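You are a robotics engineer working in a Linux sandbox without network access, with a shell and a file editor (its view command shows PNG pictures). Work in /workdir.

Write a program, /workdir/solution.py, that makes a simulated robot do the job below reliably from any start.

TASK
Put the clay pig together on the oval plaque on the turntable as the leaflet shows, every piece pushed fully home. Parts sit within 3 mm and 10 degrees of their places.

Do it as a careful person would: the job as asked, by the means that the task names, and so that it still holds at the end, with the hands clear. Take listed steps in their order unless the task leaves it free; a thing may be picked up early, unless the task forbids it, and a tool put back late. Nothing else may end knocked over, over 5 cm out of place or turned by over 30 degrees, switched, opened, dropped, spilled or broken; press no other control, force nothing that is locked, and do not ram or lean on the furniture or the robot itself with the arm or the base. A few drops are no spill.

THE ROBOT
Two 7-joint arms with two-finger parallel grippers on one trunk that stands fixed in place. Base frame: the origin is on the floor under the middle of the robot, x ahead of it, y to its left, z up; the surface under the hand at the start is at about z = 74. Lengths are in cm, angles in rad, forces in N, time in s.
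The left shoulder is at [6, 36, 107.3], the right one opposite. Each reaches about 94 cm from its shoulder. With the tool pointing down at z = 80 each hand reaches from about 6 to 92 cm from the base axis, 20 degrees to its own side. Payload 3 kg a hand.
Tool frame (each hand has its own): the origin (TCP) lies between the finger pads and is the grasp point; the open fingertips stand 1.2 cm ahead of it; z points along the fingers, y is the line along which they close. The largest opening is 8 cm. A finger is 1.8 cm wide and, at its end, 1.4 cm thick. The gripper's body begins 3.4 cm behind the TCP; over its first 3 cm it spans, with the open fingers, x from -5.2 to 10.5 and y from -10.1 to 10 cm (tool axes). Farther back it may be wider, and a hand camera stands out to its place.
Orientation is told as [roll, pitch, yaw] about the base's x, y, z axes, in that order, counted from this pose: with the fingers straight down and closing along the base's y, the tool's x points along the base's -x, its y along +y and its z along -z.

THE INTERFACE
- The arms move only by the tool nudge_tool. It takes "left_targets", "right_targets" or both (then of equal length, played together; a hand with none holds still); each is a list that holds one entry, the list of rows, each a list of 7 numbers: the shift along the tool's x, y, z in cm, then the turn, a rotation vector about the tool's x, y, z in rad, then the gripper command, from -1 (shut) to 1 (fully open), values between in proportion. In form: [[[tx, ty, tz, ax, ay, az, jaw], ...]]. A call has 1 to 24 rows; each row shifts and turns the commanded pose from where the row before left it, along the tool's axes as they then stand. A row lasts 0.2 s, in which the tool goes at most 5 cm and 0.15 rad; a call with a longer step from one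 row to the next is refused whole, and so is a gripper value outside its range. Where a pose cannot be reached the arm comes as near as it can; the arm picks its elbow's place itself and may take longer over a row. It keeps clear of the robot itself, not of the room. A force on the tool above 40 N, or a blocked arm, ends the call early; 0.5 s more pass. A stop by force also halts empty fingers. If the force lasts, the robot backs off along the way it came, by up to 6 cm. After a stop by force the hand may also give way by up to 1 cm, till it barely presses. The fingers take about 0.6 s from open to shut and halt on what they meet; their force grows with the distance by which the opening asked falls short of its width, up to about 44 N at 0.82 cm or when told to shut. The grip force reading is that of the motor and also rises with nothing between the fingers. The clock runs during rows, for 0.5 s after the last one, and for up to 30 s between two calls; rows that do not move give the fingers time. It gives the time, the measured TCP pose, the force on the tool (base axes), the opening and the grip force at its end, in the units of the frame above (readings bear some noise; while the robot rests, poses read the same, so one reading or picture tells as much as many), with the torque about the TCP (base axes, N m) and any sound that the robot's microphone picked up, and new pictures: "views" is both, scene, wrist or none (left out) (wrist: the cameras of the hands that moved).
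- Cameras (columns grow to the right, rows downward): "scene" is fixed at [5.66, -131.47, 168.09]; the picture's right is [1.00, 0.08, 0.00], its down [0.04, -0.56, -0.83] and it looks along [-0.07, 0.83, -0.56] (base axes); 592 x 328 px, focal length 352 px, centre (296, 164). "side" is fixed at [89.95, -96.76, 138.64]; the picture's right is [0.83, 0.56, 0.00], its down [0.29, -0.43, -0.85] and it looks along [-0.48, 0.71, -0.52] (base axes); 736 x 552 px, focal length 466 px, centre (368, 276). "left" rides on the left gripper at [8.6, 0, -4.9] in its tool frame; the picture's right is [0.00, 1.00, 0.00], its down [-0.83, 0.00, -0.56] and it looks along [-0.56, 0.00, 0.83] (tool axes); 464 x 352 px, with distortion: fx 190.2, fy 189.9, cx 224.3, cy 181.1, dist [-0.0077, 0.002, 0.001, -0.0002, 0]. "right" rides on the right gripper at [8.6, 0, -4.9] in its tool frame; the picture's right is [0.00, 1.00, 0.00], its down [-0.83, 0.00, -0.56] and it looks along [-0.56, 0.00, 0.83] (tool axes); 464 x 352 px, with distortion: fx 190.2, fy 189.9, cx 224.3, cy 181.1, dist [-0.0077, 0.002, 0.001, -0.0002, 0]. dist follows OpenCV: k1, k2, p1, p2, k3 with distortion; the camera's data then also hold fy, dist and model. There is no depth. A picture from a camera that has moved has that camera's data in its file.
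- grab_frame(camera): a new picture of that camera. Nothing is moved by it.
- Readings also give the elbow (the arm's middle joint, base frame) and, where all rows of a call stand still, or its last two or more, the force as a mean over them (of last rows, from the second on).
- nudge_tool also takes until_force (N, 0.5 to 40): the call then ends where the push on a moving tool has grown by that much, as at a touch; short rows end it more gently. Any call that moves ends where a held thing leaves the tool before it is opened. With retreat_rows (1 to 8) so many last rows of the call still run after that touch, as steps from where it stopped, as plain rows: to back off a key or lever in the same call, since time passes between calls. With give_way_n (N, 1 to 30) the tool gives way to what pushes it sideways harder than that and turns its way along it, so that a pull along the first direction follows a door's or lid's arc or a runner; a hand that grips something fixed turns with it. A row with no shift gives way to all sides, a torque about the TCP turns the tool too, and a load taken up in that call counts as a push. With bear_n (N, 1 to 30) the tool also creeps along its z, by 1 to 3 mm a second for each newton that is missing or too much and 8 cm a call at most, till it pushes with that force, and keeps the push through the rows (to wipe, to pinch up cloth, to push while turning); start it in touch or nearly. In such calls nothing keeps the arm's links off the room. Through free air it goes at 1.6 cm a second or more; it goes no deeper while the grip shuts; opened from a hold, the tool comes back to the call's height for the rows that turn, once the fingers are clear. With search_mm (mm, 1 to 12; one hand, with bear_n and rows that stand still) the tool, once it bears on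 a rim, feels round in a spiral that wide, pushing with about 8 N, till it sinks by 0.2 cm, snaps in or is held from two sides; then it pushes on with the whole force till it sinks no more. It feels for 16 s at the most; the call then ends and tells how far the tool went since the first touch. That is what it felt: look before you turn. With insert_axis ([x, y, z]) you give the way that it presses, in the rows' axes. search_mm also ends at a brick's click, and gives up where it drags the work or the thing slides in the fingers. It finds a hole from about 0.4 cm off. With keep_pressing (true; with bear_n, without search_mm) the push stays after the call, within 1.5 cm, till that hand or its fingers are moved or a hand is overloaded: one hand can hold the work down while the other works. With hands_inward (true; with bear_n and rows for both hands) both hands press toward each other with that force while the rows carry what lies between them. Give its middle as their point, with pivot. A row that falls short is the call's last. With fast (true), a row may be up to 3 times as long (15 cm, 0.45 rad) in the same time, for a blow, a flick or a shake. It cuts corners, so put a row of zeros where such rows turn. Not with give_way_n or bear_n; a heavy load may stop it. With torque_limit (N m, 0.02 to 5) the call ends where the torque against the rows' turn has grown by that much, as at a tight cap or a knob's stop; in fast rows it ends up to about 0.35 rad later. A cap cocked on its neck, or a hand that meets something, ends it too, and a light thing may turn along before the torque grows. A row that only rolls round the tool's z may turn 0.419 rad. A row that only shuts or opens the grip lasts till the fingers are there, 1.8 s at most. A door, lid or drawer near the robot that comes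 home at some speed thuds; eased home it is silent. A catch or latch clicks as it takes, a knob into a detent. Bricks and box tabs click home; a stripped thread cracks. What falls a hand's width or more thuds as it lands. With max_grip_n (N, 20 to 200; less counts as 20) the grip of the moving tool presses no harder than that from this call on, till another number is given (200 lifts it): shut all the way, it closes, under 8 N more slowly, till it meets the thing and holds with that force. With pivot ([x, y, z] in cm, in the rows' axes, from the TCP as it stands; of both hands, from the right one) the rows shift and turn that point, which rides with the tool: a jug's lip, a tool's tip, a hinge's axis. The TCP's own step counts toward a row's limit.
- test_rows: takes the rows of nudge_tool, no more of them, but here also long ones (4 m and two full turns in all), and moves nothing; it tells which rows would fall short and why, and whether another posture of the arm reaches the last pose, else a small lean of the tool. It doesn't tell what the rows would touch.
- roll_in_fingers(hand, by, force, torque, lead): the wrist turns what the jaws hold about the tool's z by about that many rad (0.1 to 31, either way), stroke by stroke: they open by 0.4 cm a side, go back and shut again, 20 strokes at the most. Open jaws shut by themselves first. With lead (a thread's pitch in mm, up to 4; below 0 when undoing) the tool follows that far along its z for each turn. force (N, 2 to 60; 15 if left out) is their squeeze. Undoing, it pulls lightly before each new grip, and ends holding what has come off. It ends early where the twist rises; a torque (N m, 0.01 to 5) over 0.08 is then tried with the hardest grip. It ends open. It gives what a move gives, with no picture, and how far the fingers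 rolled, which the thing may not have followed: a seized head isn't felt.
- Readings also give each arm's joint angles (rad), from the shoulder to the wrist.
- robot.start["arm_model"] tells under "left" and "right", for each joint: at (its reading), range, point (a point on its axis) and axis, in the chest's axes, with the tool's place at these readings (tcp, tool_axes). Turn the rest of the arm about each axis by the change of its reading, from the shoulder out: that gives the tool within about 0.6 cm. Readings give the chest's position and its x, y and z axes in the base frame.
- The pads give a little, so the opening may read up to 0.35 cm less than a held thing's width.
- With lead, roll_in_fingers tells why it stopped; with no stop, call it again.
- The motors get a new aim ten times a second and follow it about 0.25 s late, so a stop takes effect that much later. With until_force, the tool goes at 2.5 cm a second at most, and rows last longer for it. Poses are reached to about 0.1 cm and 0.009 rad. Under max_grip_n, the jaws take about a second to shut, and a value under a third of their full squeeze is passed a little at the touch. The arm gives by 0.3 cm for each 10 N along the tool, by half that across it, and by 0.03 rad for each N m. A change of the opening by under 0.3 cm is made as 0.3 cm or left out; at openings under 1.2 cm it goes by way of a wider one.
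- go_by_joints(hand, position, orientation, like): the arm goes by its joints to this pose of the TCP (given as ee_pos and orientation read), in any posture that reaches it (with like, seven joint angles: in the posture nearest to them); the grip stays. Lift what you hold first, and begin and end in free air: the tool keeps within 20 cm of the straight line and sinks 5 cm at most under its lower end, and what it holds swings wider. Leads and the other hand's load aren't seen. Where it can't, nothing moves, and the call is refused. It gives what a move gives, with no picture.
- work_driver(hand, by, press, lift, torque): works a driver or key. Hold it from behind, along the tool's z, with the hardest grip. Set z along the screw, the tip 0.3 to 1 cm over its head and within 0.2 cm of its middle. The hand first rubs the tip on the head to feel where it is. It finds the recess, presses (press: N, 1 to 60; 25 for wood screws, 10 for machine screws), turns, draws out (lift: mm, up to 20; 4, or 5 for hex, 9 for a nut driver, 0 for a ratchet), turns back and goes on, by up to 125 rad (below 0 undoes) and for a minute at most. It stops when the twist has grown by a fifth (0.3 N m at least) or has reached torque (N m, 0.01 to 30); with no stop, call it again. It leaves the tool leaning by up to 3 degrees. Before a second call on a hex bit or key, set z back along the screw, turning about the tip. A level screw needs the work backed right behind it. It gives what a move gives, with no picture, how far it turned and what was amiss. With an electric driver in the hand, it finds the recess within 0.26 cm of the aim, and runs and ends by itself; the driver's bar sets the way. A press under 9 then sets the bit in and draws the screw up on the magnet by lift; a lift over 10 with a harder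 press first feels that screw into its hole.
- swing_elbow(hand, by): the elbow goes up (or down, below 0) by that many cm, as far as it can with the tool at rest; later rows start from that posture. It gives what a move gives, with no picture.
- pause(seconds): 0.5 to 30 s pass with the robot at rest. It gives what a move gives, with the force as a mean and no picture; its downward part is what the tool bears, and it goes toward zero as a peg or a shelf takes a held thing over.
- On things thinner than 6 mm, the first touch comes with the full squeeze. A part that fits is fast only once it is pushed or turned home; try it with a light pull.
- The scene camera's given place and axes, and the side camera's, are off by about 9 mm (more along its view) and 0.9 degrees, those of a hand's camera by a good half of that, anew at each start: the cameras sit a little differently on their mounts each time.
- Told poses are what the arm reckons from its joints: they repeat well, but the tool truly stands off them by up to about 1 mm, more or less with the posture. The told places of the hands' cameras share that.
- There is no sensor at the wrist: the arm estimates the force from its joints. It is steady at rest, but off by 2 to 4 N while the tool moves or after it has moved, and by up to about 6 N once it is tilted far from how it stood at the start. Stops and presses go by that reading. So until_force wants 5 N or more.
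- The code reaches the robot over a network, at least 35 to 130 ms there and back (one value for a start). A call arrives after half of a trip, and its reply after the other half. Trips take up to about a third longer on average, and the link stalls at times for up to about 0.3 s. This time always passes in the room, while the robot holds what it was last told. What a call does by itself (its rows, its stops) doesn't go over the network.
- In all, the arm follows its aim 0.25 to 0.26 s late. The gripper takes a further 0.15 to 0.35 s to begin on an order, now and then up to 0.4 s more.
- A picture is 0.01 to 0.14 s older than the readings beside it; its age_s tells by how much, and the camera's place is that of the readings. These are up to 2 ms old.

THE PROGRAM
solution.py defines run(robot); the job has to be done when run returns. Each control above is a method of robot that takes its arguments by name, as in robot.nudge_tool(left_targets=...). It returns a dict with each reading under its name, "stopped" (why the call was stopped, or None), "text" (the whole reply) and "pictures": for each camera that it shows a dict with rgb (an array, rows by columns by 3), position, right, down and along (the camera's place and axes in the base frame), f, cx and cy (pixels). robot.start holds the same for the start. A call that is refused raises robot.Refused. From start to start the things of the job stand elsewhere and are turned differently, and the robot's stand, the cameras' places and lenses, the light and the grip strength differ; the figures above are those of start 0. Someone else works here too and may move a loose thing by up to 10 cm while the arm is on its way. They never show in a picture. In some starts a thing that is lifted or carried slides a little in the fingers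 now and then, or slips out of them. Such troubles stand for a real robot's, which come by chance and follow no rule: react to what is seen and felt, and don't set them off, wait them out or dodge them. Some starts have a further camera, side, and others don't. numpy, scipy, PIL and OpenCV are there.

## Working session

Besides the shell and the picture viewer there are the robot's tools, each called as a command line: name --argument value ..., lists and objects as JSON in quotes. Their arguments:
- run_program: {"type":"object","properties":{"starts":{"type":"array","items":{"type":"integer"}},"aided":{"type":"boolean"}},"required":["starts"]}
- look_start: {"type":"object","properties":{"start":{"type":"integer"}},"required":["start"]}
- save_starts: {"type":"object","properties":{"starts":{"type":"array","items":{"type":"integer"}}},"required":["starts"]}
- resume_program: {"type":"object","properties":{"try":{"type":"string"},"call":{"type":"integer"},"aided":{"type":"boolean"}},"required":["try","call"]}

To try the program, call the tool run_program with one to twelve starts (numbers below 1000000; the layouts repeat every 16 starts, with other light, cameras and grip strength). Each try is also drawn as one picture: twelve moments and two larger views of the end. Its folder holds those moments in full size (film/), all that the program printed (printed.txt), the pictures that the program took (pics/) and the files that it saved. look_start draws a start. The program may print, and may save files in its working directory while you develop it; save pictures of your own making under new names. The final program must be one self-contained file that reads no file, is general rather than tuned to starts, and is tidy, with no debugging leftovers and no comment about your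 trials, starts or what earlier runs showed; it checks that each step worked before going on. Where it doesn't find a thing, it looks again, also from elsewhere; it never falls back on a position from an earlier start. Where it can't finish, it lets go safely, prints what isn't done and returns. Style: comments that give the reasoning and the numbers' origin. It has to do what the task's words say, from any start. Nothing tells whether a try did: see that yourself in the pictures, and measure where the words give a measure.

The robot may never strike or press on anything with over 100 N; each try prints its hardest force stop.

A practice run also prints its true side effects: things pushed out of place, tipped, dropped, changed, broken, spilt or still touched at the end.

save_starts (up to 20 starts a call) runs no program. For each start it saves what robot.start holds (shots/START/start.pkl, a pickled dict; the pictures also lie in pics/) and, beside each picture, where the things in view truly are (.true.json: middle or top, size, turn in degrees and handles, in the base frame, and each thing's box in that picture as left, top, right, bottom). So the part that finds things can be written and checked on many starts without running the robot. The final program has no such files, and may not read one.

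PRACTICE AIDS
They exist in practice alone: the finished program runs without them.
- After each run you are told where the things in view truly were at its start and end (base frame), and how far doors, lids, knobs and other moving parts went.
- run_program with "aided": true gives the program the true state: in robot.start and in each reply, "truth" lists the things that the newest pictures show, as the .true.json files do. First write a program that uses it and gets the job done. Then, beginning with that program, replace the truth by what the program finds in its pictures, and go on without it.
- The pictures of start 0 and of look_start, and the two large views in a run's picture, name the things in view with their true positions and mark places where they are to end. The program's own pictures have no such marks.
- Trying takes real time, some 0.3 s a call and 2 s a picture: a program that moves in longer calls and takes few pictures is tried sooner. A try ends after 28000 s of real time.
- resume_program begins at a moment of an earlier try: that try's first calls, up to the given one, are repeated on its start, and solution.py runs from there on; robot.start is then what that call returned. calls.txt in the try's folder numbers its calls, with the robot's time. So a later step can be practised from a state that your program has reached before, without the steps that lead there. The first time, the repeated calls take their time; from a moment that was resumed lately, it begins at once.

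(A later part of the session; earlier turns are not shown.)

```bash
cd /workdir && cat src/m_job.py src/k_find.py
```

```text
# ----------------------------------------------------------------------------------------------
# Knowing where things are
# ----------------------------------------------------------------------------------------------
ON_A_TOP = belief((2, 2, 0.01), (0.001, 0.001, 0.1))
LEAFLET_BELIEF = belief((2, 2, 0.2), (0.01, 0.02, 0.1))
GOOD_FIT = 0.45             # the share of a part's outline that lies on edges where it really is
LYING_MOVES = [(0, 0, 0, 0, 0, a * DEG) for a in (15, -15)]


class Lookout:
    def __init__(self, rig):
        self.rig, self.eyes = rig, Eyes(rig)

    def find_furniture(self):
        views = self.eyes.first
        turntable = thing_at("turntable", find_turntable(views)[0])
        block, leaflet, plaque = (thing_at(kind, find(views, turntable)[0]) for kind, find in
                                  (("block", find_block), ("leaflet", find_leaflet), ("plaque", find_plaque)))
        self.eyes.calibrate(views, [turntable, block, leaflet], [belief((2, 2, 0.03), 0.002), ON_A_TOP, LEAFLET_BELIEF],
                            [], (6, 3, 1.5))
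        self.room = self.rig.room = Room(turntable, block, leaflet, plaque)

    def floor_cells(self):
        """Points just over the table wherever a part can lie and be got at."""
        cells = grid(np.arange(TABLE_FRONT + 2, 24, 2.5), np.arange(-47.5, 48, 2.5), [BOARD_Z + 0.7])
        cells[:, :2] += self.room.centre
        cells[:, 2] = self.room.floor(cells) + 0.7
        return cells[(self.room.beyond_plate(cells) > -1.5) & (self.room.distance(cells) > 0)]

    def survey(self):
        """Pictures of the whole table, each hand taking its own side."""
        cells, views = self.floor_cells(), []
        for hand in HANDS:
            side = self.rig.arms[hand].side
            foci = grid([-11, 0, 13], side * np.array([3, 18, 34]), [BOARD_Z]) + np.r_[self.room.centre, 0]
            self.rig.park(other(hand))
            self.eyes.study(hand, cells[side * (cells[:, 1] - self.room.centre[1]) > -1], views, [23], 12.3, foci=foci,
                            floor=PLATE_Z + 2)
        return views

    def settle_furniture(self, views):
        room = self.room
        fixed = [belief((2, 2, 0.01), 0.001), ON_A_TOP]
        self.eyes.calibrate(views, [room.turntable, room.block], fixed, [room.leaflet], (10, 6, 3))
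        room.plaque.T = find_plaque(views, room.turntable)[0]
        self.eyes.calibrate(views, [room.turntable, room.block, room.plaque], fixed + [ON_A_TOP], [room.leaflet],
                            (4, 2, 1.5))
        room.centre = room.turntable.T[:2, 3].copy()
        fit([room.leaflet], views, [room.turntable, room.plaque], [LEAFLET_BELIEF], (6, 3, 2))

    def missing(self):
        kinds = [kind for kind, _, _ in STEPS]
        for thing in self.room.built + self.room.loose + [load for load in self.rig.load.values() if load]:
            kinds.remove(thing.kind)
        return kinds

    def find_parts(self, views, centre=None, radius=None):
        """Adds those of the missing parts that the pictures show, round the centre or anywhere."""
        room = self.room
        low, high = (room.centre + (TABLE_FRONT, TABLE_END), room.centre + (27, 52)) if centre is None else (
            centre[:2] - radius, centre[:2] + radius)
        room.loose += recognise(room, views, self.missing(), np.r_[low, TABLE_Z - 0.2], np.r_[high, 82], list(room.loose))

    def nearer_hand(self, point):
        return min(HANDS, key=lambda hand: np.linalg.norm(self.rig.arms[hand].shoulder - point))

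    def look(self, points, *how, **options):
        """Pictures of the points by the nearer hand or, if that one gets none, by the other."""
        views, first = [], self.nearer_hand(points.mean(0))
        for hand in (first, other(first)):
            if not views:
                self.rig.park(other(hand))
                self.eyes.study(hand, points, views, *how, **options)
        return views

    def search(self, centre, radius):
        """Looks for missing parts round the centre."""
        cells = self.floor_cells()
        cells = cells[np.linalg.norm((cells - centre)[:, :2], axis=1) < radius]
        views = self.look(cells, [16 + radius / 2], 13, most=4, floor=PLATE_Z) if len(cells) else []
        if len(views) > 1:
            self.find_parts(views, centre, radius + 3)

    def beside(self, part):
        return [thing for thing in self.room.furniture() + self.room.things() if thing is not part]

    def match(self, part, views):
        """Fits a loose part to pictures. The ways in which it usually lies have a start on the others."""
        usual = lies_as_usual(part)
        share, count = refit(part, views, self.beside(part), resting_belief(usual), LYING_MOVES)
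        return share - 0.06 * (not usual), count

    def confirm(self, part, views):
        """A part that is not there any more is struck off."""
        share, count = self.match(part, views)
        if share < GOOD_FIT and count > 25:
            self.room.loose.remove(part)
            raise Setback(f"the {part.kind} is not where it was seen", middle(part))

    def inspect(self, part):
        """A close look at a loose part from two sides, or from more if it does not look as expected."""
        room, centre, views = self.room, middle(part), []
        hand, points = self.nearer_hand(centre), place(part.T, part.solids[0].points[::29])
        distances = np.array([12, 16]) + 1.5 * part.solids[0].radius
        self.rig.park(other(hand))
        self.eyes.study(hand, points, views, distances, 14.5, [part], most=2)
        if self.match(part, views)[0] < 0.66:
            self.eyes.study(hand, points, views, distances, 17, [part], most=2)
            room.loose.remove(part)
            rivals = recognise(room, views, [part.kind], centre - (4, 4, 3), centre + 4, list(room.loose))
            part.T = max([part] + rivals, key=lambda rival: self.match(rival, views)[0]).T
            room.loose.append(part)
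        if part.kind in ("trotter", "snout"):
            if not read_tokens(part, views, self.beside(part)):
                points, normals = tokens(part)
                self.eyes.study(hand, points, views, distances, 8, [part], normals, centre[None], 1, pitches=LOW_PITCHES)
                read_tokens(part, views, self.beside(part))
        self.confirm(part, views)


# ----------------------------------------------------------------------------------------------
# Telling the loose parts. The pictures carve out the space that is filled with something of a
# part's colour; shapes are tried on each lump, fitted to the edges and judged by their pixels; and
# the kit's list decides between them.
# ----------------------------------------------------------------------------------------------
VOXEL = 0.3


def part_likeness(rgb):
    """How much pixels look like clay and like the red parts. Dust on the wood is half as grey."""
    _, warmth, redness = tones(rgb)
    red = step((redness - 0.14) / 0.05)
    return step((0.31 - warmth) / 0.07) * (1 - red), red


def carve(room, views, low, high, known=()):
    """For each voxel of the box between the corners how surely it is clay and how surely red."""
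    axes = [np.arange(a, b, VOXEL) for a, b in zip(low, high)]
    points = grid(*axes).astype(np.float32)
    alive = np.flatnonzero(room.on_table(points) & (room.distance(points) > -0.3))
    sums = np.zeros((len(points), 4), np.float32)           # clay, red, weight, and pictures
    for view in views:
        eye, rays = view.T[:3, 3], view.coarse_rays()
        blind = view.covered([room.turntable, room.leaflet, room.plaque] + room.built + list(known))
        sight = np.where(blind | (view.spread(room.meets_table(eye, rays)) < 0.9), 0,
                         view.spread(np.minimum(first_hits([room.block], eye, rays)[0], 200)))
        pixels = view.project(points[alive])
        clay, red, free = view.sample(pixels, np.dstack([*part_likeness(view.rgb), sight]).astype(np.float32)).T
        far = np.linalg.norm(points[alive] - eye, axis=1)
        seen = view.holds(pixels) & (free > far)
        sums[alive] += np.c_[clay, red, np.ones(len(far)), far / 25] * (seen * 25 / far)[:, None]
        alive = alive[sums[alive, 2] - sums[alive, :2].sum(1) < 0.9 + 0.3 * sums[alive, 2]]
    share = np.zeros((len(points), 2), np.float32)
    share[alive] = sums[alive, :2] / np.maximum(sums[alive, 2:3], 0.8) * (sums[alive, 3:] > 1.5)
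    return share.reshape(*map(len, axes), 2)


class Patch:
    """The pixels of a picture round a spot, with their votes for each colour against bare wood."""

    def __init__(self, room, view, centre, radius, known=()):
        self.view, self.eye, scale = view, view.T[:3, 3], view.scale(centre)
        rim = view.project(centre + ball(0, radius))
        stride = max(1.0, scale / 11)
        columns, rows = (np.arange(a, b, stride) for a, b in zip(np.maximum(rim.min(0), 1),
                                                                 np.minimum(rim.max(0), view.size - 2)))
        self.weight = 0
        if min(len(rows), len(columns)) < 5 or place(inverse(view.T), centre)[2] < 3:
            return
        pixels = grid(rows, columns)[:, ::-1]
        rays, rgb = view.rays(pixels), view.sample(pixels)
        distance, behind = first_hits(view.screens + room.furniture() + [room.plaque] + room.built + list(known),
                                      self.eye, rays)
        clear = (distance > np.linalg.norm(centre - self.eye) - 1) & np.isin(behind, ("", "wood"))
        off = np.linalg.norm(np.cross(centre - self.eye, rays), axis=1)
        clear &= (off < radius) & room.meets_table(self.eye, rays)
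        light, warmth, _ = tones(rgb)
        clay, red = part_likeness(rgb)
        table = clear & (behind == "") & (warmth > 0.45)
        bright = step((light - np.median(light[table] if table.any() else light) - 0.16) / 0.07)
        size = int(scale / stride) | 1
        spot = cv2.morphologyEx(light.reshape(len(rows), -1).astype(np.float32), cv2.MORPH_BLACKHAT,
                                cv2.getStructuringElement(cv2.MORPH_ELLIPSE, (size, size))).ravel()
        dark = step((spot - 0.35) / 0.12)
        # Dowels and holes are small, but they tell which way a part points: they count double.
        votes = {"clay": 2 * clay - 1 - 0.5 * dark * clay, "red": 2 * red - 1, "white": clay - 0.3,
                 "wood": 2 * (bright * (1 - clay - red) - 0.25) * (behind == "") - clay - red,
                 "dark": 3 * np.maximum(dark, 0.5 * (1 - clay - red)) - 1}
        area = (stride * np.linalg.norm(centre - self.eye) / view.focal[0]) ** 2 * (rays @ view.T[:3, 2]) ** 3
        self.rays, self.area = rays[clear], area[clear]
        self.votes = {colour: vote[clear] * self.area for colour, vote in votes.items()}
        self.share = self.area.sum() / (np.pi * radius ** 2)
        self.weight = min(scale, 14) ** 2 * (self.area[off[clear] < 1.0].sum() > 0.6)

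    def judge(self, thing):
        """The votes that the thing gets, its area in sight and its whole area, in square cm."""
        colours = first_hits([thing], self.eye, self.rays)[1]
        return np.array([sum(vote[colours == colour].sum() for colour, vote in self.votes.items()),
                         self.area[colours != ""].sum()])


def patches_at(room, views, centre, radius, known=(), most=5):
    near = sorted((view for view in views if view.holds(view.project(centre), -10)), key=lambda v: -v.scale(centre))
    patches = [patch for patch in (Patch(room, view, centre, radius, known) for view in near[:most + 2]) if patch.weight]
    return sorted(patches, key=lambda patch: -patch.weight * patch.share)[:most]


def verdict(thing, patches):
    """The votes for the thing as a mean over the patches, and as a share of all that it could get."""
    weights = np.array([patch.weight for patch in patches])
    votes, areas = np.array([patch.judge(thing) for patch in patches]).T
    whole = np.minimum(np.array([patch.share for patch in patches]) + 0.25, 1)
    return weights @ votes / (weights @ whole), weights @ votes / max(weights @ areas, 1e-6)


@functools.cache
def attitudes(kind):
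    """Ways in which the kind may lie, as poses with its middle over the origin and its lowest point
    at z = 0; which of them are usual; and points inside it and in a shell round it."""
    size, solids = KINDS[kind], [solid for solid in SHAPES[kind] if solid.colour != "dark"]
    tilts = sorted({0, 30, 60, 90, 120, 150, 180} | set(size.tilts))
    rolls = (0, 45, 90, 135) if size.width != size.depth else (0,)
    yaw, tilt, roll = np.array([(yaw, tilt, roll) for tilt in tilts for roll in rolls for yaw in range(0, 360, 15)
                                if 0 < tilt < 180 or (roll == 0 and yaw < (180 if len(rolls) > 1 else 1))]).T
    rot = about(2, yaw * DEG) @ about(0, tilt * DEG) @ about(2, roll * DEG)
    at = -rot @ solids[0].middle
    at[:, 2] = -(rot[:, 2] @ np.concatenate([solid.points for solid in solids]).T).min(1)
    points = np.random.default_rng(0).uniform(-1, 1, (2500, 3)) * (solids[0].radius + 0.6) + solids[0].middle
    depth = solids[0].outside(points)
    probes = np.r_[points[depth < -0.1][:40], points[(depth > 0.15) & (depth < 0.6)][:40]]
    return pose(rot, at), np.isin(tilt, size.tilts) & (roll == 0), probes


def guesses(room, kind, filled, low, seed, most=3):
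    """The best few ways, with axes well apart, to lay the kind into the filled voxels at the seed."""
    poses, usual, probes = attitudes(kind)
    floors = np.unique([room.floor(seed, inset) for inset in (-1.2, 0, 1.2)])
    shifts = grid(*[np.arange(-2, 3) * VOXEL] * 2, floors) + [*seed[:2], 0]
    strides = np.array(filled.strides) // filled.itemsize
    offsets, bases = ((np.rint(p / VOXEL) @ strides).astype(np.int32) for p in (place(poses, probes), shifts - low))
    match = np.stack([filled.take(offsets + base, mode="clip") @ np.repeat([0.025, -0.01], 40) for base in bases], 1)
    score, out = match.max(1) + 0.1 * usual, []
    while len(out) < most and score.max() > max([0.3] + [best - 0.2 for best, _, _ in out]):
        i = score.argmax()
        out.append((score[i], thing_at(kind, shifted(poses[i], shifts[match[i].argmax()])), usual[i]))
        score[(angle_between(poses[:, :3, 2], poses[i, :3, 2]) < 50 * DEG) & (usual <= usual[i])] = 0
    return out


def lies_as_usual(thing):
    size, (across, _, up) = KINDS[thing.kind], thing.T[2, :3]
    return (min(abs(np.arccos(np.clip(up, -1, 1)) / DEG - np.array(size.tilts))) < 3
            and (size.width == size.depth or abs(across) < 0.05))


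def resting_belief(usual):
    return belief((0.5, 0.5, 0.004), (0.003, 0.003, 0.3)) if usual else belief((0.5, 0.5, 0.1), 0.2)


def turn_to_marks(thing, views, any_way):
    """Turns a rounded part about its axis, or any way, till its dark marks lie on dark spots."""
    marks = np.array([solid.middle for solid in thing.solids if solid.colour == "dark"])
    centre = thing.solids[0].middle
    turns = about(2, np.arange(0, 360, 6) * DEG)
    if any_way:
        turns = np.r_[turns, Rotation.random(12000, random_state=0).as_matrix()]
    poses = thing.T @ pose(turns, centre - turns @ centre)
    points, score = place(poses, marks), np.zeros(len(poses))
    for view in views:
        size = int(view.scale(middle(thing)) * 1.3) | 1
        spots = cv2.morphologyEx(tones(view.rgb)[0], cv2.MORPH_BLACKHAT, np.ones((size, size), np.uint8))
        spots = cv2.GaussianBlur(np.minimum(spots, 0.8), (0, 0), size / 7)
        facing = np.sum(unit(points - middle(thing)) * unit(view.T[:3, 3] - points), -1)
        score += ((view.sample(view.project(points), spots) - 0.15) * np.clip(2 * facing - 0.5, 0, 1)).sum(1)
    thing.T = poses[score.argmax()]


def tokens(thing):
    """Where a trotter's cleft may be and a snout's nostrils are, and which way those spots face."""
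    points, normals = ([(0, -1.65, 1.1), (0, 1.65, 1.1)], [-EY, EY]) if thing.kind == "trotter" else ([1.5 * EZ], [EZ])
    return place(thing.T, points), np.array(normals) @ thing.T[:3, :3].T


def read_tokens(thing, views, others):
    """Turns a trotter to its cleft and a snout to its nostrils. Tells whether the pictures show them."""
    points, normals = tokens(thing)
    plain = [(view, end) for view in views for end in np.flatnonzero(
        (np.sum(unit(view.T[:3, 3] - points) * normals, 1) > 0.5) & (view.scale(points) > 7.5)
        & view.holds(view.project(points), 8) & unhidden(view.T, points, view.screens + others))]
    if plain and thing.kind == "snout":
        turn_to_marks(thing, [view for view, _ in plain], False)
    elif plain:
        # The cleft is a dark line under 1 mm wide that runs up the middle of one end.
        x, z = grid(np.arange(-10, 11) * 0.05, np.linspace(0.75, 1.45, 8)).T
        y = TROTTER_STRETCH * np.sqrt((1.225 - 0.4 * (z - 0.95) ** 2) ** 2 - x ** 2)
        votes = 0
        for view, end in plain:
            across = tones(view.sample(view.project(np.c_[x, (2 * end - 1) * y, z], thing.T)))[0].reshape(21, -1).mean(1)
            dip = np.max(np.minimum(across[:-8], across[8:]) - across[4:-4])
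            votes += (1 - 2 * end) * np.clip(dip - 0.17, -0.12, 0.25)     # it is 0.3 to 0.8 deep, shading under 0.1
        thing.T = thing.T @ pose(about(2, np.pi * (votes < 0)))
    return bool(plain)


def silhouette(thing, view):
    return cv2.convexHull(view.project(thing.solids[0].points, thing.T).astype(np.float32))


def explained(spots, thing, views):
    """Which of the spots lie before, in or behind the thing in most of the pictures."""
    count = np.zeros(len(spots))
    for view in views:
        mask, ring = np.zeros(view.size[::-1], np.uint8), silhouette(thing, view).round().astype(np.int32)
        cv2.polylines(cv2.fillConvexPoly(mask, ring, 1), [ring], True, 1, int(0.7 * view.scale(middle(thing))) + 1)
        count += view.sample(view.project(spots), mask)
    return count > 0.55 * len(views)


@dataclass
class Candidate:
    thing: Thing
    score: float
    views: list

    def overlap(self, second):
        """The share of its pixels that the second one claims as well."""
        rings = [(silhouette(self.thing, view), silhouette(second.thing, view)) for view in self.views]
        return np.mean([cv2.intersectConvexConvex(a, b)[0] / max(cv2.contourArea(a), 1) for a, b in rings])


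def try_shapes(room, rough, patches):
    """Fits the rough guesses at one spot, and returns the best candidate of each kind."""
    views, best = [patch.view for patch in patches], {}
    for _, thing, usual in sorted(rough, key=lambda guess: -guess[0] * guess[1].solids[0].radius):
        if np.pi * thing.solids[0].radius ** 2 < 0.5 * max([0] + [found.score for found in best.values()]):
            continue
        fit([thing], views, [room.turntable, room.block], [resting_belief(usual)], (4, 2))
        if thing.kind in ("body", "head", "snout") or (thing.kind in ("trotter", "apple") and not usual):
            turn_to_marks(thing, views, not usual and thing.kind != "snout")
            fit([thing], views, [room.turntable, room.block], [resting_belief(usual)], (2.5, 1.5))
        score, quality = verdict(thing, patches)
        score *= 1 if usual else 0.95
        if quality > 0.3 and (thing.kind not in best or score > best[thing.kind].score):
            best[thing.kind] = Candidate(thing, score, views)
    return list(best.values())


def recognise(room, views, wanted, low, high, known=()):
    """Finds parts of the wanted kinds (a list, with repeats) in the box between the corners."""
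    share, found = carve(room, views, low, high, known), []
    for channel, colour in enumerate(("clay", "red")):
        kinds = [kind for kind in dict.fromkeys(wanted) if SHAPES[kind][0].colour == colour]
        filled = step((share[..., channel] - 0.62) / 0.15)
        smooth = ndimage.gaussian_filter(filled, 0.45 / VOXEL)
        spots = low + VOXEL * np.argwhere(smooth > 0.25)
        heights = (smooth + 0.3 * ndimage.distance_transform_edt(smooth > 0.5, VOXEL))[smooth > 0.25]
        heights *= spots[:, 2] < room.floor(spots, -1) + 3.1        # no part has its middle higher
        while kinds and np.any(heights > 0.25):
            seed = spots[heights.argmax()]
            heights[np.linalg.norm(spots - seed, axis=1) < 1.0] = 0
            rough = [guess for kind in kinds for guess in guesses(room, kind, filled, low, seed)]
            large = any(KINDS[thing.kind].width > 4 for _, thing, _ in rough)
            patches = patches_at(room, views, seed, 4.6 if large else 3.6, known) if rough else []
            tried = try_shapes(room, rough, patches) if patches else []
            if tried:
                best = max(tried, key=lambda candidate: candidate.score)
                heights[explained(spots, best.thing, best.views)] = 0
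                found += tried
    if not found:
        return []
    rows = [[candidate.thing.kind == kind for candidate in found] for kind in KINDS]
    rows += [[candidate is a or candidate is b for candidate in found] for a, b in itertools.combinations(found, 2)
             if SHAPES[a.thing.kind][0].colour == SHAPES[b.thing.kind][0].colour
             and np.linalg.norm(middle(a.thing) - middle(b.thing)) < 10 and max(a.overlap(b), b.overlap(a)) > 0.4]
    limits = [wanted.count(kind) for kind in KINDS] + [1] * (len(rows) - len(KINDS))
    chosen = optimize.milp([-candidate.score for candidate in found], integrality=1, bounds=optimize.Bounds(0, 1),
                           constraints=optimize.LinearConstraint(np.array(rows, float), ub=limits)).x
    return [candidate.thing for candidate, taken in zip(found, chosen) if taken > 0.5]
```

```bash
cd /workdir && cat src/e_view.py src/j_eyes.py; cat dev/env.py
```

```text
# ----------------------------------------------------------------------------------------------
# Pictures, and fitting shapes to their edges
# ----------------------------------------------------------------------------------------------
FINEST = 12.0               # px to the cm; finer pixels tell no more, since the shapes are only good to 0.4 mm


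def step(x):
    return 0.5 + 0.5 * np.tanh(x)


class View:
    """A hand camera's picture. Colours are told by ratios, which shade leaves alone: warmth,
    log(R / B), is 0.6 on the wood and 0.1 on the clay; redness is 0 on both and 0.27 on red parts."""

    def __init__(self, picture, hand, T, balance=(1, 1, 1)):
        self.hand, self.T = hand, T
        self.focal = np.array([picture["f"], picture.get("fy", picture["f"])])
        self.centre = np.array([picture["cx"], picture["cy"]])
        self.dist = np.array(picture.get("dist", np.zeros(5)), float)
        self.rgb = picture["rgb"] * np.array(balance, np.float32)
        self.size = np.array(self.rgb.shape[1::-1])
        self.screens = []           # the fingers: things that hide others in this picture only

    def project(self, points, T=None):
        """Pixels of points given in the base frame, or in a frame with the pose T."""
        p = place(inverse(self.T) if T is None else inverse(self.T) @ T, points)
        return self.pixels(p)

    def pixels(self, p):
        depth = np.maximum(p[..., 2], 0.5)
        x, y = p[..., 0] / depth, p[..., 1] / depth
        k1, k2, p1, p2, k3 = self.dist
        r = np.minimum(x * x + y * y, 4)
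        grow = 1 + r * (k1 + r * (k2 + r * k3))
        return np.stack([x * grow + 2 * p1 * x * y + p2 * (r + 2 * x * x),
                         y * grow + p1 * (r + 2 * y * y) + 2 * p2 * x * y], -1) * self.focal + self.centre

    def rays(self, pixels):
        flat = (pixels - self.centre) / self.focal
        for _ in range(2):
            flat = flat + (pixels - self.pixels(np.c_[flat, np.ones(len(flat))])) / self.focal
        return unit(np.c_[flat, np.ones(len(flat))] @ self.T[:3, :3].T)

    def holds(self, pixels, border=2):
        return np.all((pixels > border) & (pixels < self.size - 1 - border), -1)

    def coarse_rays(self):
        return self.rays(grid(*[np.arange(1.5, n, 4) for n in self.size[::-1]])[:, ::-1])

    def spread(self, values):
        """A value to each of the coarse rays, as a picture."""
        return cv2.resize(values.reshape(-1, len(np.arange(1.5, self.size[0], 4))).astype(np.float32), tuple(self.size))

    def covered(self, things):
        """A mask of the pixels that the things and the fingers fill, with a margin."""
        hit = first_hits(self.screens + list(things), self.T[:3, 3], self.coarse_rays())[0]
        return cv2.dilate(self.spread(np.isfinite(hit)), np.ones((5, 5))) > 0.3

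    def scale(self, point):
        """Pixels to the cm at that point."""
        return self.focal[0] / np.linalg.norm(point - self.T[:3, 3], axis=-1)

    def sample(self, pixels, image=None):
        flat = pixels.reshape(-1, 2).astype(np.float32)
        image = self.rgb if image is None else image
        if not len(flat):
            return np.zeros(pixels.shape[:-1] + image.shape[2:])
        out = [cv2.remap(image, flat[None, i:i + 30000], None, cv2.INTER_LINEAR,
                         borderMode=cv2.BORDER_REPLICATE)[0] for i in range(0, len(flat), 30000)]
        return np.concatenate(out).reshape(pixels.shape[:-1] + image.shape[2:])


def tones(rgb):
    """Lightness, warmth and redness. The 6 keeps the grain of dark pixels out of the ratios."""
    r, g, b = np.moveaxis(np.log(rgb + 6), -1, 0)
    return (r + g + b) / 3, r - b, (r - g) - 0.62 * (g - b)


def looks_like(colour, light, warmth, redness):
    if colour in ("clay", "white", "cream", "paper"):
        return step((0.38 - warmth) / 0.07) * step((0.14 - redness) / 0.05)
    if colour == "red":
        return step((redness - 0.13) / 0.05)
    if colour == "wood":
        return step((warmth - 0.27) / 0.08) * step((0.15 - redness) / 0.05)
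    return np.ones_like(light)


def first_hits(things, origin, rays, but=None):
    """For each ray the distance to the first solid that it meets, and that solid's colour."""
    distance, colour = np.full(len(rays), np.inf), np.full(len(rays), "", "U5")
    for thing in things:
        own, own_rays = place(inverse(thing.T), origin), rays @ thing.T[:3, :3]
        for solid in thing.solids:
            if but is None or thing is not but[0] or solid is not but[1]:
                t = solid.entry(own, own_rays)
                colour[t < distance] = solid.colour
                distance = np.minimum(distance, t)
    return distance, colour


def unhidden(camera, points, things):
    rays = points - camera[:3, 3]
    return first_hits(things, camera[:3, 3], unit(rays))[0] > np.linalg.norm(rays, axis=1) - 0.2


def outline(view, thing, others, spacing=2.0):
    """The thing's edges as they should show: points in its own frame, the outward direction in the
    picture, and the colour inside. Hidden edges are left out, and those against the same colour."""
    points, normals, colours = [np.zeros((0, 3))], [np.zeros((0, 2))], []
    eye = view.T[:3, 3]
    around = [thing] + view.screens + list(others)
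    for solid in thing.solids:
        seen = place(inverse(view.T) @ thing.T, solid.points)
        uv = view.pixels(seen)
        if solid.colour == "vague" or seen[:, 2].min() < 1 or np.any(uv.max(0) < 0) or np.any(uv.min(0) > view.size):
            continue
        ring = cv2.convexHull(uv.astype(np.float32), returnPoints=False).ravel()
        ring = np.r_[ring, ring[0]]
        length = np.r_[0, np.cumsum(np.linalg.norm(np.diff(uv[ring], axis=0), axis=1))]
        if length[-1] < 5:
            continue
        count = int(np.clip(length[-1] / spacing, 8, 110))
        s = (np.arange(count) + 0.5) * length[-1] / count
        ahead, behind = (np.c_[[np.interp((s + d) % length[-1], length, c) for c in uv[ring].T]].T
                         for d in (0.7, -0.7))
        normal = unit((ahead - behind) @ [[0, -1], [1, 0]])
        own = np.c_[[np.interp(s, length, c) for c in solid.points[ring].T]].T
        world, pixels = place(thing.T, own), view.project(own, thing.T)
        keep = view.holds(pixels, 3)
        if not keep.any():
            continue
        own, normal, world, pixels = own[keep], normal[keep], world[keep], pixels[keep]
        far = np.linalg.norm(world - eye, axis=1)
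        distance, colour = first_hits(around, eye, view.rays(np.r_[pixels, pixels + 1.5 * normal]), (thing, solid))
        (on, beside), behind = distance.reshape(2, -1), colour[len(own):]
        keep = (on > far - 0.04) & (beside > far - 0.6) & (behind != solid.colour)
        points.append(own[keep])
        normals.append(normal[keep])
        colours += [solid.colour] * keep.sum()
    return np.concatenate(points), np.concatenate(normals), np.array(colours, "U5")


def find_edges(view, pixels, normals, colours, reach):
    """For each expected edge point: how many pixels outward the edge really is, and a weight."""
    offsets = np.arange(-np.ceil(reach) - 2, np.ceil(reach) + 2.1, 0.5)
    line = pixels[:, None] + offsets[:, None] * normals[:, None]
    beside = 0.7 * normals[:, None] @ [[0, -1], [1, 0]]
    rgb = (view.sample(line - beside) + view.sample(line + beside)) / 2
    tone = np.stack(tones(rgb), -1)
    inner, change = tone[:, 1:-7], tone[:, 6:-2] - tone[:, 2:-6]
    strength = np.linalg.norm(change * [0.8, 1.6, 3.0], axis=-1)
    for colour in set(colours):
        rows = colours == colour
        if colour == "dark":
            strength[rows] = np.maximum(change[rows, :, 0], 0)
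        else:
            strength[rows] *= looks_like(colour, *np.moveaxis(inner[rows], -1, 0))
    best = np.argmax(strength * np.exp(-0.5 * (offsets[4:-4] / reach) ** 2), 1)
    rows = np.arange(len(pixels))
    # The edge lies where the colour is halfway between those 2 px to either side.
    window = rgb[rows[:, None], best[:, None] + np.arange(9)]
    span = window[:, :2].mean(1) - window[:, -2:].mean(1)
    share = np.einsum("nsc,nc->ns", window - window[:, -2:].mean(1)[:, None], span)
    share /= np.maximum(np.sum(span ** 2, 1), 1)[:, None]
    fine = np.clip(0.5 * share[:, 1:-1].sum(1) - 1.75, -1, 1)
    return offsets[4:-4][best] + fine, step((strength[rows, best] - 0.16) / 0.06)


def match_edges(view, thing, others, reach):
    """The thing's outline points, their outward directions, where the edges are and their weights."""
    points, normals, colours = outline(view, thing, others)
    if not len(points):
        return points, normals, normals, np.zeros(0)
    pixels = view.project(points, thing.T)
    offsets, weights = find_edges(view, pixels, normals, colours, reach)
    return points, normals, pixels + offsets[:, None] * normals, weights


def belief(shift, swing, axes=np.eye(3)):
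    """The weight of a first guess, from its spread along (cm) and about (rad) three axes."""
    both = np.kron(np.eye(2), axes)
    return both @ np.diag(1 / np.r_[np.broadcast_to(shift, 3), np.broadcast_to(swing, 3)] ** 2) @ both.T


def middle(thing):
    return place(thing.T, thing.solids[0].middle)


def fit(things, views, others, beliefs, reaches=(4, 2.5, 1.5), mount_belief=None, riders=()):
    """Moves the things till their outlines lie on the pictures' edges, looking as many pixels to
    either side as each of reaches says. Riders move with the first thing. With mount_belief the
    cameras' seats on their hands are corrected too. Returns, for each thing, how many outline
    points found their edge, of how many."""
    mounts = HANDS * (mount_belief is not None)
    weight = linalg.block_diag(*beliefs, *[mount_belief] * len(mounts))
    moved = np.zeros(len(weight))
    members = list(enumerate(things)) + [(0, rider) for rider in riders]
    around = [thing for _, thing in members] + list(others)
    for reach in reaches:
        matches = [(i, thing, view, *match_edges(view, thing, [t for t in around if t is not thing], reach))
                   for i, thing in members for view in views]
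        for _ in range(4):
            normal, pull, tally = weight.copy(), -weight @ moved, np.zeros((len(things), 2))
            pivots = [middle(thing) for thing in things]
            for i, thing, view, points, normals, edges, trust in matches:
                world = place(thing.T, points)
                p = place(inverse(view.T), world)
                miss = np.sum((edges - view.pixels(p)) * normals, 1)
                slope = normals * view.focal / p[:, 2:]
                slope = np.c_[slope, -np.sum(slope * p[:, :2], 1) / p[:, 2]]
                in_base = slope @ view.T[:3, :3].T
                rows = np.zeros((len(p), len(weight) // 6, 6))
                rows[:, i] = np.c_[in_base, np.cross(world - pivots[i], in_base)]
                if mounts:
                    rows[:, len(things) + mounts.index(view.hand)] = -np.c_[slope, np.cross(p, slope)]
                rows = rows.reshape(len(p), len(weight))
                # Wrong edges are many pixels off and right ones a fraction of one.
                scale = view.scale(pivots[i])
                w = trust / (1 + (miss / (0.4 * reach)) ** 2) / (1 + (scale / FINEST) ** 3)
                # The shapes' 0.4 mm, and 0.3 px for blur and shade, may make a whole outline too large or too small.
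                swell = rows.T @ w / (w.sum() + 1 / (0.3 ** 2 + (0.04 * scale) ** 2))
                normal += rows.T @ (w[:, None] * (rows - swell))
                pull += rows.T @ (w * miss) - swell * (w @ miss)
                tally[i] += np.sum(trust * np.exp(-0.5 * (miss / 0.8) ** 2)), len(miss)
            change = np.linalg.solve(normal, pull).reshape(-1, 6)
            moved += change.ravel()
            for i, thing in members:
                thing.T = pose(turn(change[i, 3:]), pivots[i] + change[i, :3]) @ shifted(thing.T, -pivots[i])
            for view in views if mounts else ():
                d = change[len(things) + mounts.index(view.hand)]
                view.T = view.T @ pose(turn(d[3:]), d[:3])
    return tally


def refit(thing, views, others, weight, moves=(), good=0.7, riders=()):
    """Fits the thing from where it is thought to be, and, unless that share of its outline then lies
    on edges, also after each of the moves (shift and turn about its middle). Returns the best share,
    which a short outline cannot make large, and the number of outline points."""
    start, pivot, results = thing.T, middle(thing), []
    for move in np.r_[np.zeros((1, 6)), np.reshape(moves, (-1, 6))]:
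        carry([thing, *riders], pose(turn(move[3:]), pivot + move[:3]) @ shifted(start, -pivot))
        found, count = fit([thing], views, others, [weight], (5, 2.5, 1.5), riders=riders)[0]
        results.append((found / (count + 10) - 0.04 * move.any(), count, thing.T))
        if results[0][0] > good:
            break
    share, count, best = max(results, key=lambda result: result[0])
    carry([thing, *riders], best)
    return share, count


def colour_votes(thing, views, others, table):
    """A test that needs no edges. Of the pixels well inside the thing in which something of another
    colour would show without it (a hole, a peg, the table), how many show it and how many do not."""
    solid, votes = thing.solids[0], np.zeros(2)
    core = Thing("", [Solid(solid.middle + (solid.points - solid.middle) * 0.75, solid.colour)], thing.T)
    for view in views:
        rim, eye = view.project(core.solids[0].points, thing.T), view.T[:3, 3]
        stride = max(1.0, view.scale(middle(thing)) / FINEST)
        pixels = grid(*[np.arange(max(a, 3), min(b, size - 4), stride) for a, b, size in zip(rim.min(0), rim.max(0), view.size)])
        if not len(pixels):
            continue
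        rays = view.rays(pixels)
        far, behind = first_hits(view.screens + list(others), eye, rays)
        inside = (first_hits([core], eye, rays)[0] < far) & (first_hits([thing], eye, rays)[1] == solid.colour)
        behind[(behind == "") & table(eye, rays)] = "wood"
        pale = np.isin(behind, ("clay", "cream", "white"))
        telling = inside & (np.isin(behind, ("wood", "dark", "red")) if solid.colour == "clay" else pale)
        if telling.any():
            light, *tint = tones(view.sample(pixels))
            like = looks_like(solid.colour, light, *tint)
            like *= np.where(behind == "dark", step((light - np.median(light[inside]) + 0.4) / 0.1), 1)
            votes += like[telling].sum(), (1 - like[telling]).sum()
    return votes


# ----------------------------------------------------------------------------------------------
# Choosing where to look from
# ----------------------------------------------------------------------------------------------
FINGER_ROW = 0.3            # the fingers reach up to this slope under the picture's middle
LOW_PITCHES = (-62, -45, -28, -10, 8)     # of the tool, for views from 4 to 74 degrees over the level
MOUNT_BELIEF = belief(0.35, 0.006)      # the cameras sit some 5 mm and half a degree off


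class Eyes:
    """The two hand cameras. Their poses are reckoned from the tools' readings, so that an error in
    those is the same in what is seen and in where the hand then goes."""

    def __init__(self, rig):
        self.rig, self.mounts, self.balances, self.first = rig, {}, {}, []
        for hand in HANDS:
            picture = rig.read["pictures"].get(hand) or rig.robot.grab_frame(camera=hand)["pictures"][hand]
            axes = np.array([picture["right"], picture["down"], picture["along"]], float).T
            told = pose(Rotation.from_matrix(axes).as_matrix(), picture["position"])
            self.mounts[hand] = inverse(rig.tool(hand)) @ told
            self.balances[hand] = white_balance(View(picture, hand, told))
            self.first.append(self.view(hand, picture))

    def view(self, hand, picture):
        rig = self.rig
        view = View(picture, hand, rig.tool(hand) @ self.mounts[hand], self.balances[hand])
        view.tool = rig.tool(hand)
        view.screens = gripper_at(view.tool, rig.gap(hand), "palm") + gripper_at(rig.tool(other(hand)), rig.gap(other(hand)))
        return view

    def take(self, hand):
        return self.view(hand, self.rig.robot.grab_frame(camera=hand)["pictures"][hand])

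    def calibrate(self, views, things, beliefs, others, reaches):
        fit(things, views, others, beliefs, reaches, MOUNT_BELIEF)
        self.mounts.update({view.hand: inverse(view.tool) @ view.T for view in views})

    def sharpness(self, cameras, points, normals=None):
        """For cameras and points [camera, point]: what a picture tells of the point's place, as a
        3 x 3 matrix in (pixels / cm) squared; zero where the point is out of the picture. A point
        with a normal lies on a face, and only shows from that side."""
        lens = self.first[0]
        seen = place(inverse(cameras), points)
        slope = seen[..., :2] / np.maximum(seen[..., 2:], 0.1)
        inside = lens.holds(slope * lens.focal + lens.centre, 14) & (slope[..., 1] < FINGER_ROW)
        rays = points - cameras[:, None, :3, 3]
        weight, rays = inside * lens.focal[0] ** 2 / np.sum(rays ** 2, -1), unit(rays)
        if normals is None:
            # Parts on the table hide each other in a flat view, so only views over 40 degrees count fully.
            weight *= np.where(points[:, 2] < PLATE_Z, np.clip((-rays[..., 2] - 0.5) / 0.2, 0, 1), 1)
        else:
            weight *= np.clip((-np.sum(rays * normals, -1) - 0.6) / 0.2, 0, 1)
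        return weight[..., None, None] * (np.eye(3) - rays[..., None] * rays[..., None, :])

    def study(self, hand, points, views, distances, enough, but=(), normals=None, foci=None, most=8, floor=0,
              pitches=(-28, -10, 8, 24), busy=()):
        """Adds pictures to views, taken from about that far, till the points have been seen well
        and from different sides: till the log of the determinant of their sharpness is enough.
        The things in but do not hide them; the other arm will take the postures in busy."""
        rig, mount, second = self.rig, self.mounts[hand], other(hand)
        screens = [thing for thing in rig.room.furniture() + rig.room.things() if thing not in but]
        foci = points.mean(0, keepdims=True) if foci is None else foci
        yaw, pitch, side, distance = grid(np.arange(0, 360, 30), pitches, [0, -27, 27][:3 if len(foci) < 3 else 1], distances).T
        rot = about(2, yaw * DEG) @ about(1, pitch * DEG) @ TOOL_DOWN
        # The focus lies 24 degrees off the fingers' direction: in the middle of the free picture.
        sight = about(1, -24 * DEG) @ about(0, side * DEG) @ EZ * distance[:, None] + mount[:3, 3]
        tools = pose(rot, foci[:, None] - (rot @ sight[..., None])[..., 0]).reshape(-1, 4, 4)
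        tools = tools[place(tools, gripper_skin(WIDEST)[::7])[..., 2].min(1) > floor]
        offers, postures = self.sharpness(tools @ mount, points, normals), {}
        known = np.tile(np.eye(3), (len(points), 1, 1))
        for view in views:
            known += self.sharpness(view.T[None], points, normals)[0] * unhidden(view.T, points, screens)[:, None, None]
        if len(busy):
            # The other hand's camera sees what that hand works on, so this one should look across its sight.
            worker = rig.arms[second].tool(busy[-1])
            rays = unit(points - (worker @ self.mounts[second])[:3, 3])
            known += 1000 * (np.eye(3) - rays[..., None] * rays[..., None, :])
            screens += gripper_at(worker, rig.gap(second))

        def worth(information):
            return np.minimum(np.linalg.slogdet(information)[1], enough).mean(-1)

        def posture(T):
            q = rig.postures(hand, T) if rig.room.clearance(T[None], rig.gap(hand))[0] > 1.5 else []
            for theirs in busy:
                q = q[rig.apart(hand, q, rig.gap(hand), theirs, rig.gap(second) + LET_GO) > 1.5] if len(q) else q
            return q[0] if len(q) and rig.arms[hand].awkwardness(q[0]) < 3 else None

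        while most:
            here = rig.tool(hand)
            trouble = np.linalg.norm(tools[:, :3, 3] - here[:3, 3], axis=1) / 150 + turn_between(tools, here) / 6
            trouble = 1 + trouble * (0.25 if len(busy) else 1)
            gains = worth(known + offers) - worth(known)
            while True:             # only the most promising poses are checked for free sight and reach
                i = np.argmax(gains / trouble)
                if gains[i] < (0.06 if len(foci) > 1 else 0.3):
                    return
                if i in postures:
                    break
                offers[i] *= unhidden(tools[i] @ mount, points, screens)[:, None, None]
                postures[i] = posture(tools[i]) if offers[i].any() else None
                gains[i] = (postures[i] is not None) * (worth(known + offers[i]) - worth(known))
                offers[i] *= postures[i] is not None
            with contextlib.suppress(NoWay):
                rig.go(hand, tools[i], postures[i])
                views.append(self.take(hand))
                known, most = known + offers[i], most - 1
            offers[i] = 0


import glob,sys
for f in sorted(glob.glob('/workdir/src/[a-w]_*.py')): exec(compile(open(f).read(),f,'exec'))
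exec(open('/workdir/dev/y_base.py').read());exec(open('/workdir/dev/fake.py').read())
def sheet(ims,cols,name='/workdir/v/a.png'):
    ims=[np.clip(i,0,255).astype(np.uint8) for i in ims];ims=[i if i.ndim==3 else np.dstack([i]*3) for i in ims]
    while len(ims)%cols: ims.append(ims[0]*0)
    cv2.imwrite(name,np.vstack([np.hstack(ims[i:i+cols]) for i in range(0,len(ims),cols)])[:,:,::-1])
def overlay(view,things,half=None,X=None,n=260,extra=(),img=None):
    src=np.clip(view.rgb if img is None else img,0,255).astype(np.uint8)
    if X is None: A=np.eye(3)[:2];im=src.copy()
    else:
        c=view.project(np.array([X],float))[0];r=half*view.focal[0]/place(inverse(view.T),np.array(X,float))[2];k=n/2/r
        A=np.array([[k,0,n/2-k*c[0]],[0,k,n/2-k*c[1]]]);im=cv2.warpAffine(src,A,(n,n),flags=cv2.INTER_CUBIC)
    for t in things:
        p,nn,col=outline(view,t,[o for o in list(things)+list(extra) if o is not t])
        for u in (view.project(p,t.T)@A[:,:2].T+A[:,2]) if len(p) else []: cv2.circle(im,tuple((u*8).round().astype(int)),6,(0,255,0),-1,cv2.LINE_AA,3)
    return im
CAM=pose(np.array([[0,1,0],[-np.cos(.597),0,-np.sin(.597)],[-np.sin(.597),0,np.cos(.597)]]).T,[8.6,0,-4.9])
def load_views(run,s,tags=None):
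    rig=Rig(Fake(s%16));S=rig.read;V=[]
    if s>=16:
        P={h:{**json.load(open(f'/workdir/runs/{run}/pics/000_{h}.json')),'rgb':cv2.imread(f'/workdir/runs/{run}/pics/000_{h}.png')[:,:,::-1]} for h in HANDS}
        rig.read={**S,'pictures':P}
    E=Eyes(rig);V=list(E.first) if s<16 else []
    for e in pickle.load(open(f'/workdir/runs/{run}/log.pkl','rb')):
        if tags and e['tag'] not in tags: continue
        h=e['hand'];rig.read=e['read'];V.append(E.view(h,e['pic']));V[-1].tag=e['tag'];V[-1].truth=e.get('truth')
    return V
def true_calibrate(V,s):
    R=true_room(s);th=[R.turntable,R.block,R.plaque]
    fit(th,V,[R.leaflet],[belief(.02,.001)]*3,(10,6,3,2,1.5),MOUNT_BELIEF);return R
yaw=lambda T:round(np.degrees(np.arctan2(T[1,0],T[0,0])),1)
def tape_job(run,upto=10**9):
    "job with furniture settled and all views of a tape"
    rp=Replay(run);job=Job(Rig(Wrap(rp)));job.find_furniture();V=list(job.eyes.first)
    for n,(name,k,r) in enumerate(rp.calls[:upto]):
        if name=='grab_frame':
            job.rp=rp;V.append(view_at(job,n))
    job.settle_furniture(V);return job,V
exec(open('/workdir/dev/z_trace.py').read())
def states(run):
    out=[]
    with open(f'/workdir/runs/{run}/states.pkl','rb') as f:
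        try:
            while True: out.append(pickle.load(f))
        except EOFError: return out
def read_at(rp,n): return [c[2] for c in rp.calls[:n+1] if 'left_orientation' in c[2]][-1]
def job_at(run,n,fake=False,tag=None):
    "the job as it was at the last snapshot at or before call n; replays from there, or moves a stand-in"
    run=glob.glob(f'/workdir/runs/*{run}')[-1].split('/')[-1]
    m,tag,S=[s for s in states(run) if s[0]<=n and tag in(None,s[1])][-1];rp=Replay(run);w=Wrap(rp);job=Job(Rig(w));thaw(job,S);rp.n=w.n=m;job.rig.read=read_at(rp,m);job.rp=rp
    for k in range(m+1): w.truth=rp.calls[k][2].get('truth') or w.truth
    if fake:
        fk=Fake(0);fk.q={h:job.rig.joints(h) for h in HANDS};fk.g={h:job.rig.gap(h) for h in HANDS};fk.width=lambda h:fk.g[h] if job.rig.load[h] else 0;w.r=fk
    return job
def view_at(job,n):
    name,k,_=job.rp.calls[n];job.rig.read=read_at(job.rp,n);v=job.eyes.view(k['camera'],job.rp.reply(n)['pictures'][k['camera']]);v.n=n;v.truth=[true_thing(x) for x in job.rp.calls[n][2].get('truth') or [] if x['name'] in NAMES];return v
```

```bash
cd /workdir && ./lg 018_start0 608 660 -v | grep -v "^#" | head -60 | cut -c1-200; ./lg 018_start2 568 640 -v | grep -E "OFF|load|tokens|plan" | cut -c1-200
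```

```text
votes head [1160 12] v2
CHECK TRUE [0.7 0.1 0.1] 0d
== step 9 snout call 608 t 968
-- inspect ['snout']
refit snout 0.74 159 v2 0.1s
tokens False
tokens False
refit snout 0.74 159 v2 0.1s
confirm snout [51.34 -22.85 75.63] [0 0 -1] [err snout [1.4 -0.5 0.1] 0d x178]
plan_move 5.1s None
-- make_room [9]
plan_move 5.4s right snout c7.6 w2.2 op3.9 pick el87/az84/cam174 c0.3 seat el28/az96/cam175 c1.3
plan_shift 6.2s right snout c9.7 w2.3 op3.9 pick el45/az-35/cam-35 c1.7 seat el63/az175/cam-5 c0.6
refit snout 0.78 56 v1 0.0s
confirm snout [51.26 -22.77 75.63] [0 0 -1] [err snout [0.6 0.3 0.1] 0d x175]
refit snout 0.47 70 v1 0.0s
refit snout 0.72 70 v1 0.0s
load [0.04 -0.01 0.2] [-0.71 0.01 0.7] [err snout [0.7 -0.1 -0.2] 1d x178]
-- lay_down ['right']
refit snout 0.48 70 v1 0.0s
refit snout 0.61 73 v1 0.2s
load [0.04 -0.01 0.2] [-0.71 0.01 0.7] [err snout [-0.4 -2.2 0.5] 24d x127]
-- search [array([63.51, -26.02, 77.93]), 4]
-- parts 0s missing [] ear[77 -39]t90 ear[76 -36]t90 hat[53 -30]t0 sno[64 -27]t90
== step 9 snout call 630 t 1010
-- inspect ['snout']
refit snout 0.55 144 v2 0.2s
refit snout 0.53 220 v3 0.2s
refit snout 0.52 225 v3 0.2s
tokens False
tokens True
refit snout 0.52 307 v4 0.3s
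confirm snout [63.87 -26.78 77.84] [1 0.02 -0] [err snout [-0.5 0.2 0.2] 178d x132]
plan_move 4.1s right snout c7.3 w2.2 op3.9 pick el88/az-89/cam1 c0.2 seat el37/az101/cam175 c1.1
refit snout 0.55 66 v1 0.1s
confirm snout [63.88 -26.8 77.84] [1 -0.01 -0] [err snout [-0.4 0 0.2] 178d x132]
refit snout 0.22 75 v1 0.0s
refit snout 0.45 75 v1 0.2s
load [-1.23 0 0.75] [1 0 0] [err snout [-0.5 0.3 -1] 177d x132]
== step 9 snout call 645 t 1030
plan_seat 0.0s el37/az101/cam175 c1.3
refit snout 0.25 85 v2 0.1s
refit snout 0.30 90 v2 0.4s
tokens True
refit snout 0.35 87 v2 0.1s
load [-1.21 -0 0.66] [1 0 0] [err snout [1.6 2.1 -0.4] 147d x80]
OFF [-0.4 0.5 33.7] [-0 1 88] 1.0s n2 x52 [err head [1.6 -0 0] 0d x0] TRUE [-1.1 0.7 44.3] 40d
Step 10: the snout has shifted in the fingers
== step 9 snout call 653 t 1043
plan_seat 0.0s None
-- lay_down ['right']
Step 10: there is no place for the snout
== step 9 snout call 653 t 1043
plan_seat 0.0s None
-- lay_down ['right']
Step 10: there is no place for the snout
== step 9 snout call 653 t 1043
plan_seat 0.0s None
-- lay_down ['right']
Step 10: there is no place for the snout
tokens True
plan_move 7.8s right snout c5.7 w2.2 op3.9 pick el90/az-81/cam-137 c0.1 seat el20/az-1/cam-98 c2.2
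load [0.03 0 1.49] [-0 0 -1] [err snout [0.5 0.1 -0.2] 0d x179]
plan_seat 0.0s el20/az-0/cam-98 c2.3
tokens True
load [-0.02 -0 1.51] [-0.01 0 -1] [err snout [0.4 0.8 0.5] 0d x157]
OFF [1 -0.3 32.7] [0 -0 22] 0.8s n2 x117 [err head [0.1 0.9 0.1] 0d x0] TRUE [-1 -0.4 32.7] 0d
plan_seat 0.0s el20/az-2/cam71 c2.3
tokens True
load [0.02 0.01 1.49] [-0.01 0 -1] [err snout [-11.3 0.7 -0.3] 139d x44]
OFF [0.8 -0.7 32.1] [0 -0 -47] 0.9s n2 x55 [err head [-0.5 -0 0.1] 0d x0] TRUE [-1 0.8 32.1] 0d
plan_seat 0.0s el20/az-2/cam89 c2.2
tokens True
load [0.01 -0.01 1.46] [-0.01 0.01 -1] [err snout [-11.3 -1.7 0.3] 139d x135]
OFF [-0.9 0.3 33.2] [-0 -0 -42] 1.3s n2 x46 [err head [-0.4 -0.4 0.1] 0d x0] TRUE [-1 -0.4 32.7] 0d
plan_seat 0.0s el19/az-1/cam108 c2.3
tokens True
load [0.02 0.03 1.49] [-0.01 0 -1] [err snout [-10.2 -3.8 0.2] 127d x117]
OFF [0.4 0.3 32.1] [0 0 71] 1.3s n2 x102 [err head [0 0.3 0.1] 0d x0] TRUE [-0 -0.1 31.8] 1d
plan_seat 0.0s el20/az-1/cam79 c2.2
tokens True
load [0.07 0.04 1.46] [-0.02 0 -1] [err snout [-10.5 -0.3 0.5] 140d x74]
OFF [0.3 -0.5 32.2] [1 -1 -72] 0.7s n2 x55 [err head [-0.4 -0.1 0.1] 0d x0] TRUE [-0 -0.4 32.7] 0d
plan_seat 0.0s el19/az-2/cam107 c2.3
tokens True
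load [0.07 0.03 1.49] [-0.02 0 -1] [err snout [-7 -5.3 0.5] 93d x70]
OFF [0 -0.5 32.3] [1 -0 89] 1.0s n2 x102 [err head [-0.1 0.4 0.1] 0d x0] TRUE [-0 -0.1 31.8] 1d
plan_seat 0.0s el21/az-2/cam70 c2.3
tokens True
load [0.04 0.01 1.49] [-0.02 0.01 -1] [err snout [-11.2 -0.7 -0.3] 139d x170]
OFF [-0 -0.2 31.7] [-0 1 -10] 0.7s n2 x55 [err head [-0.5 0.2 0.1] 0d x0] TRUE [-1 -0.1 31.8] -1d
load [0.05 0.01 1.5] [-0.02 0.01 -1] [err snout [-10.6 0 -0.5] 140d x179]
OFF [-0.3 -0.2 16.1] [0 -0 -0] 0.9s n2 x53 [err head [-0.3 0.1 0.1] 0d x0] TRUE [-0.3 -0 16.9] 0d
load [0.06 0.01 1.52] [-0.02 0.01 -1] [err snout [-10.7 0.1 -0.1] 140d x179]
OFF [0.1 -0.3 8.5] [0 1 -0] 1.0s n2 x51 [err head [-0.7 0.4 0.1] 1d x0] TRUE [0.2 0.1 9.5] -1d
load [0.07 0.01 1.52] [-0.02 0.01 -1] [err snout [-10.8 -0.1 0.4] 140d x179]
OFF [0.3 -0.1 3.1] [0 1 -0] 0.7s n2 x49 [err head [-0.9 0.3 0.1] 1d x0] TRUE [0 -0.1 4.1] -1d
load [0.07 0.01 1.51] [-0.02 0.01 -1] [err snout [-11.1 -0.3 0.2] 140d x179]
OFF [0.5 -0.2 0.3] [0 1 -0] 0.8s n2 x48 [err head [-0.8 0.5 0.1] 0d x0] TRUE [-0.1 -0.5 0.8] 0d
```

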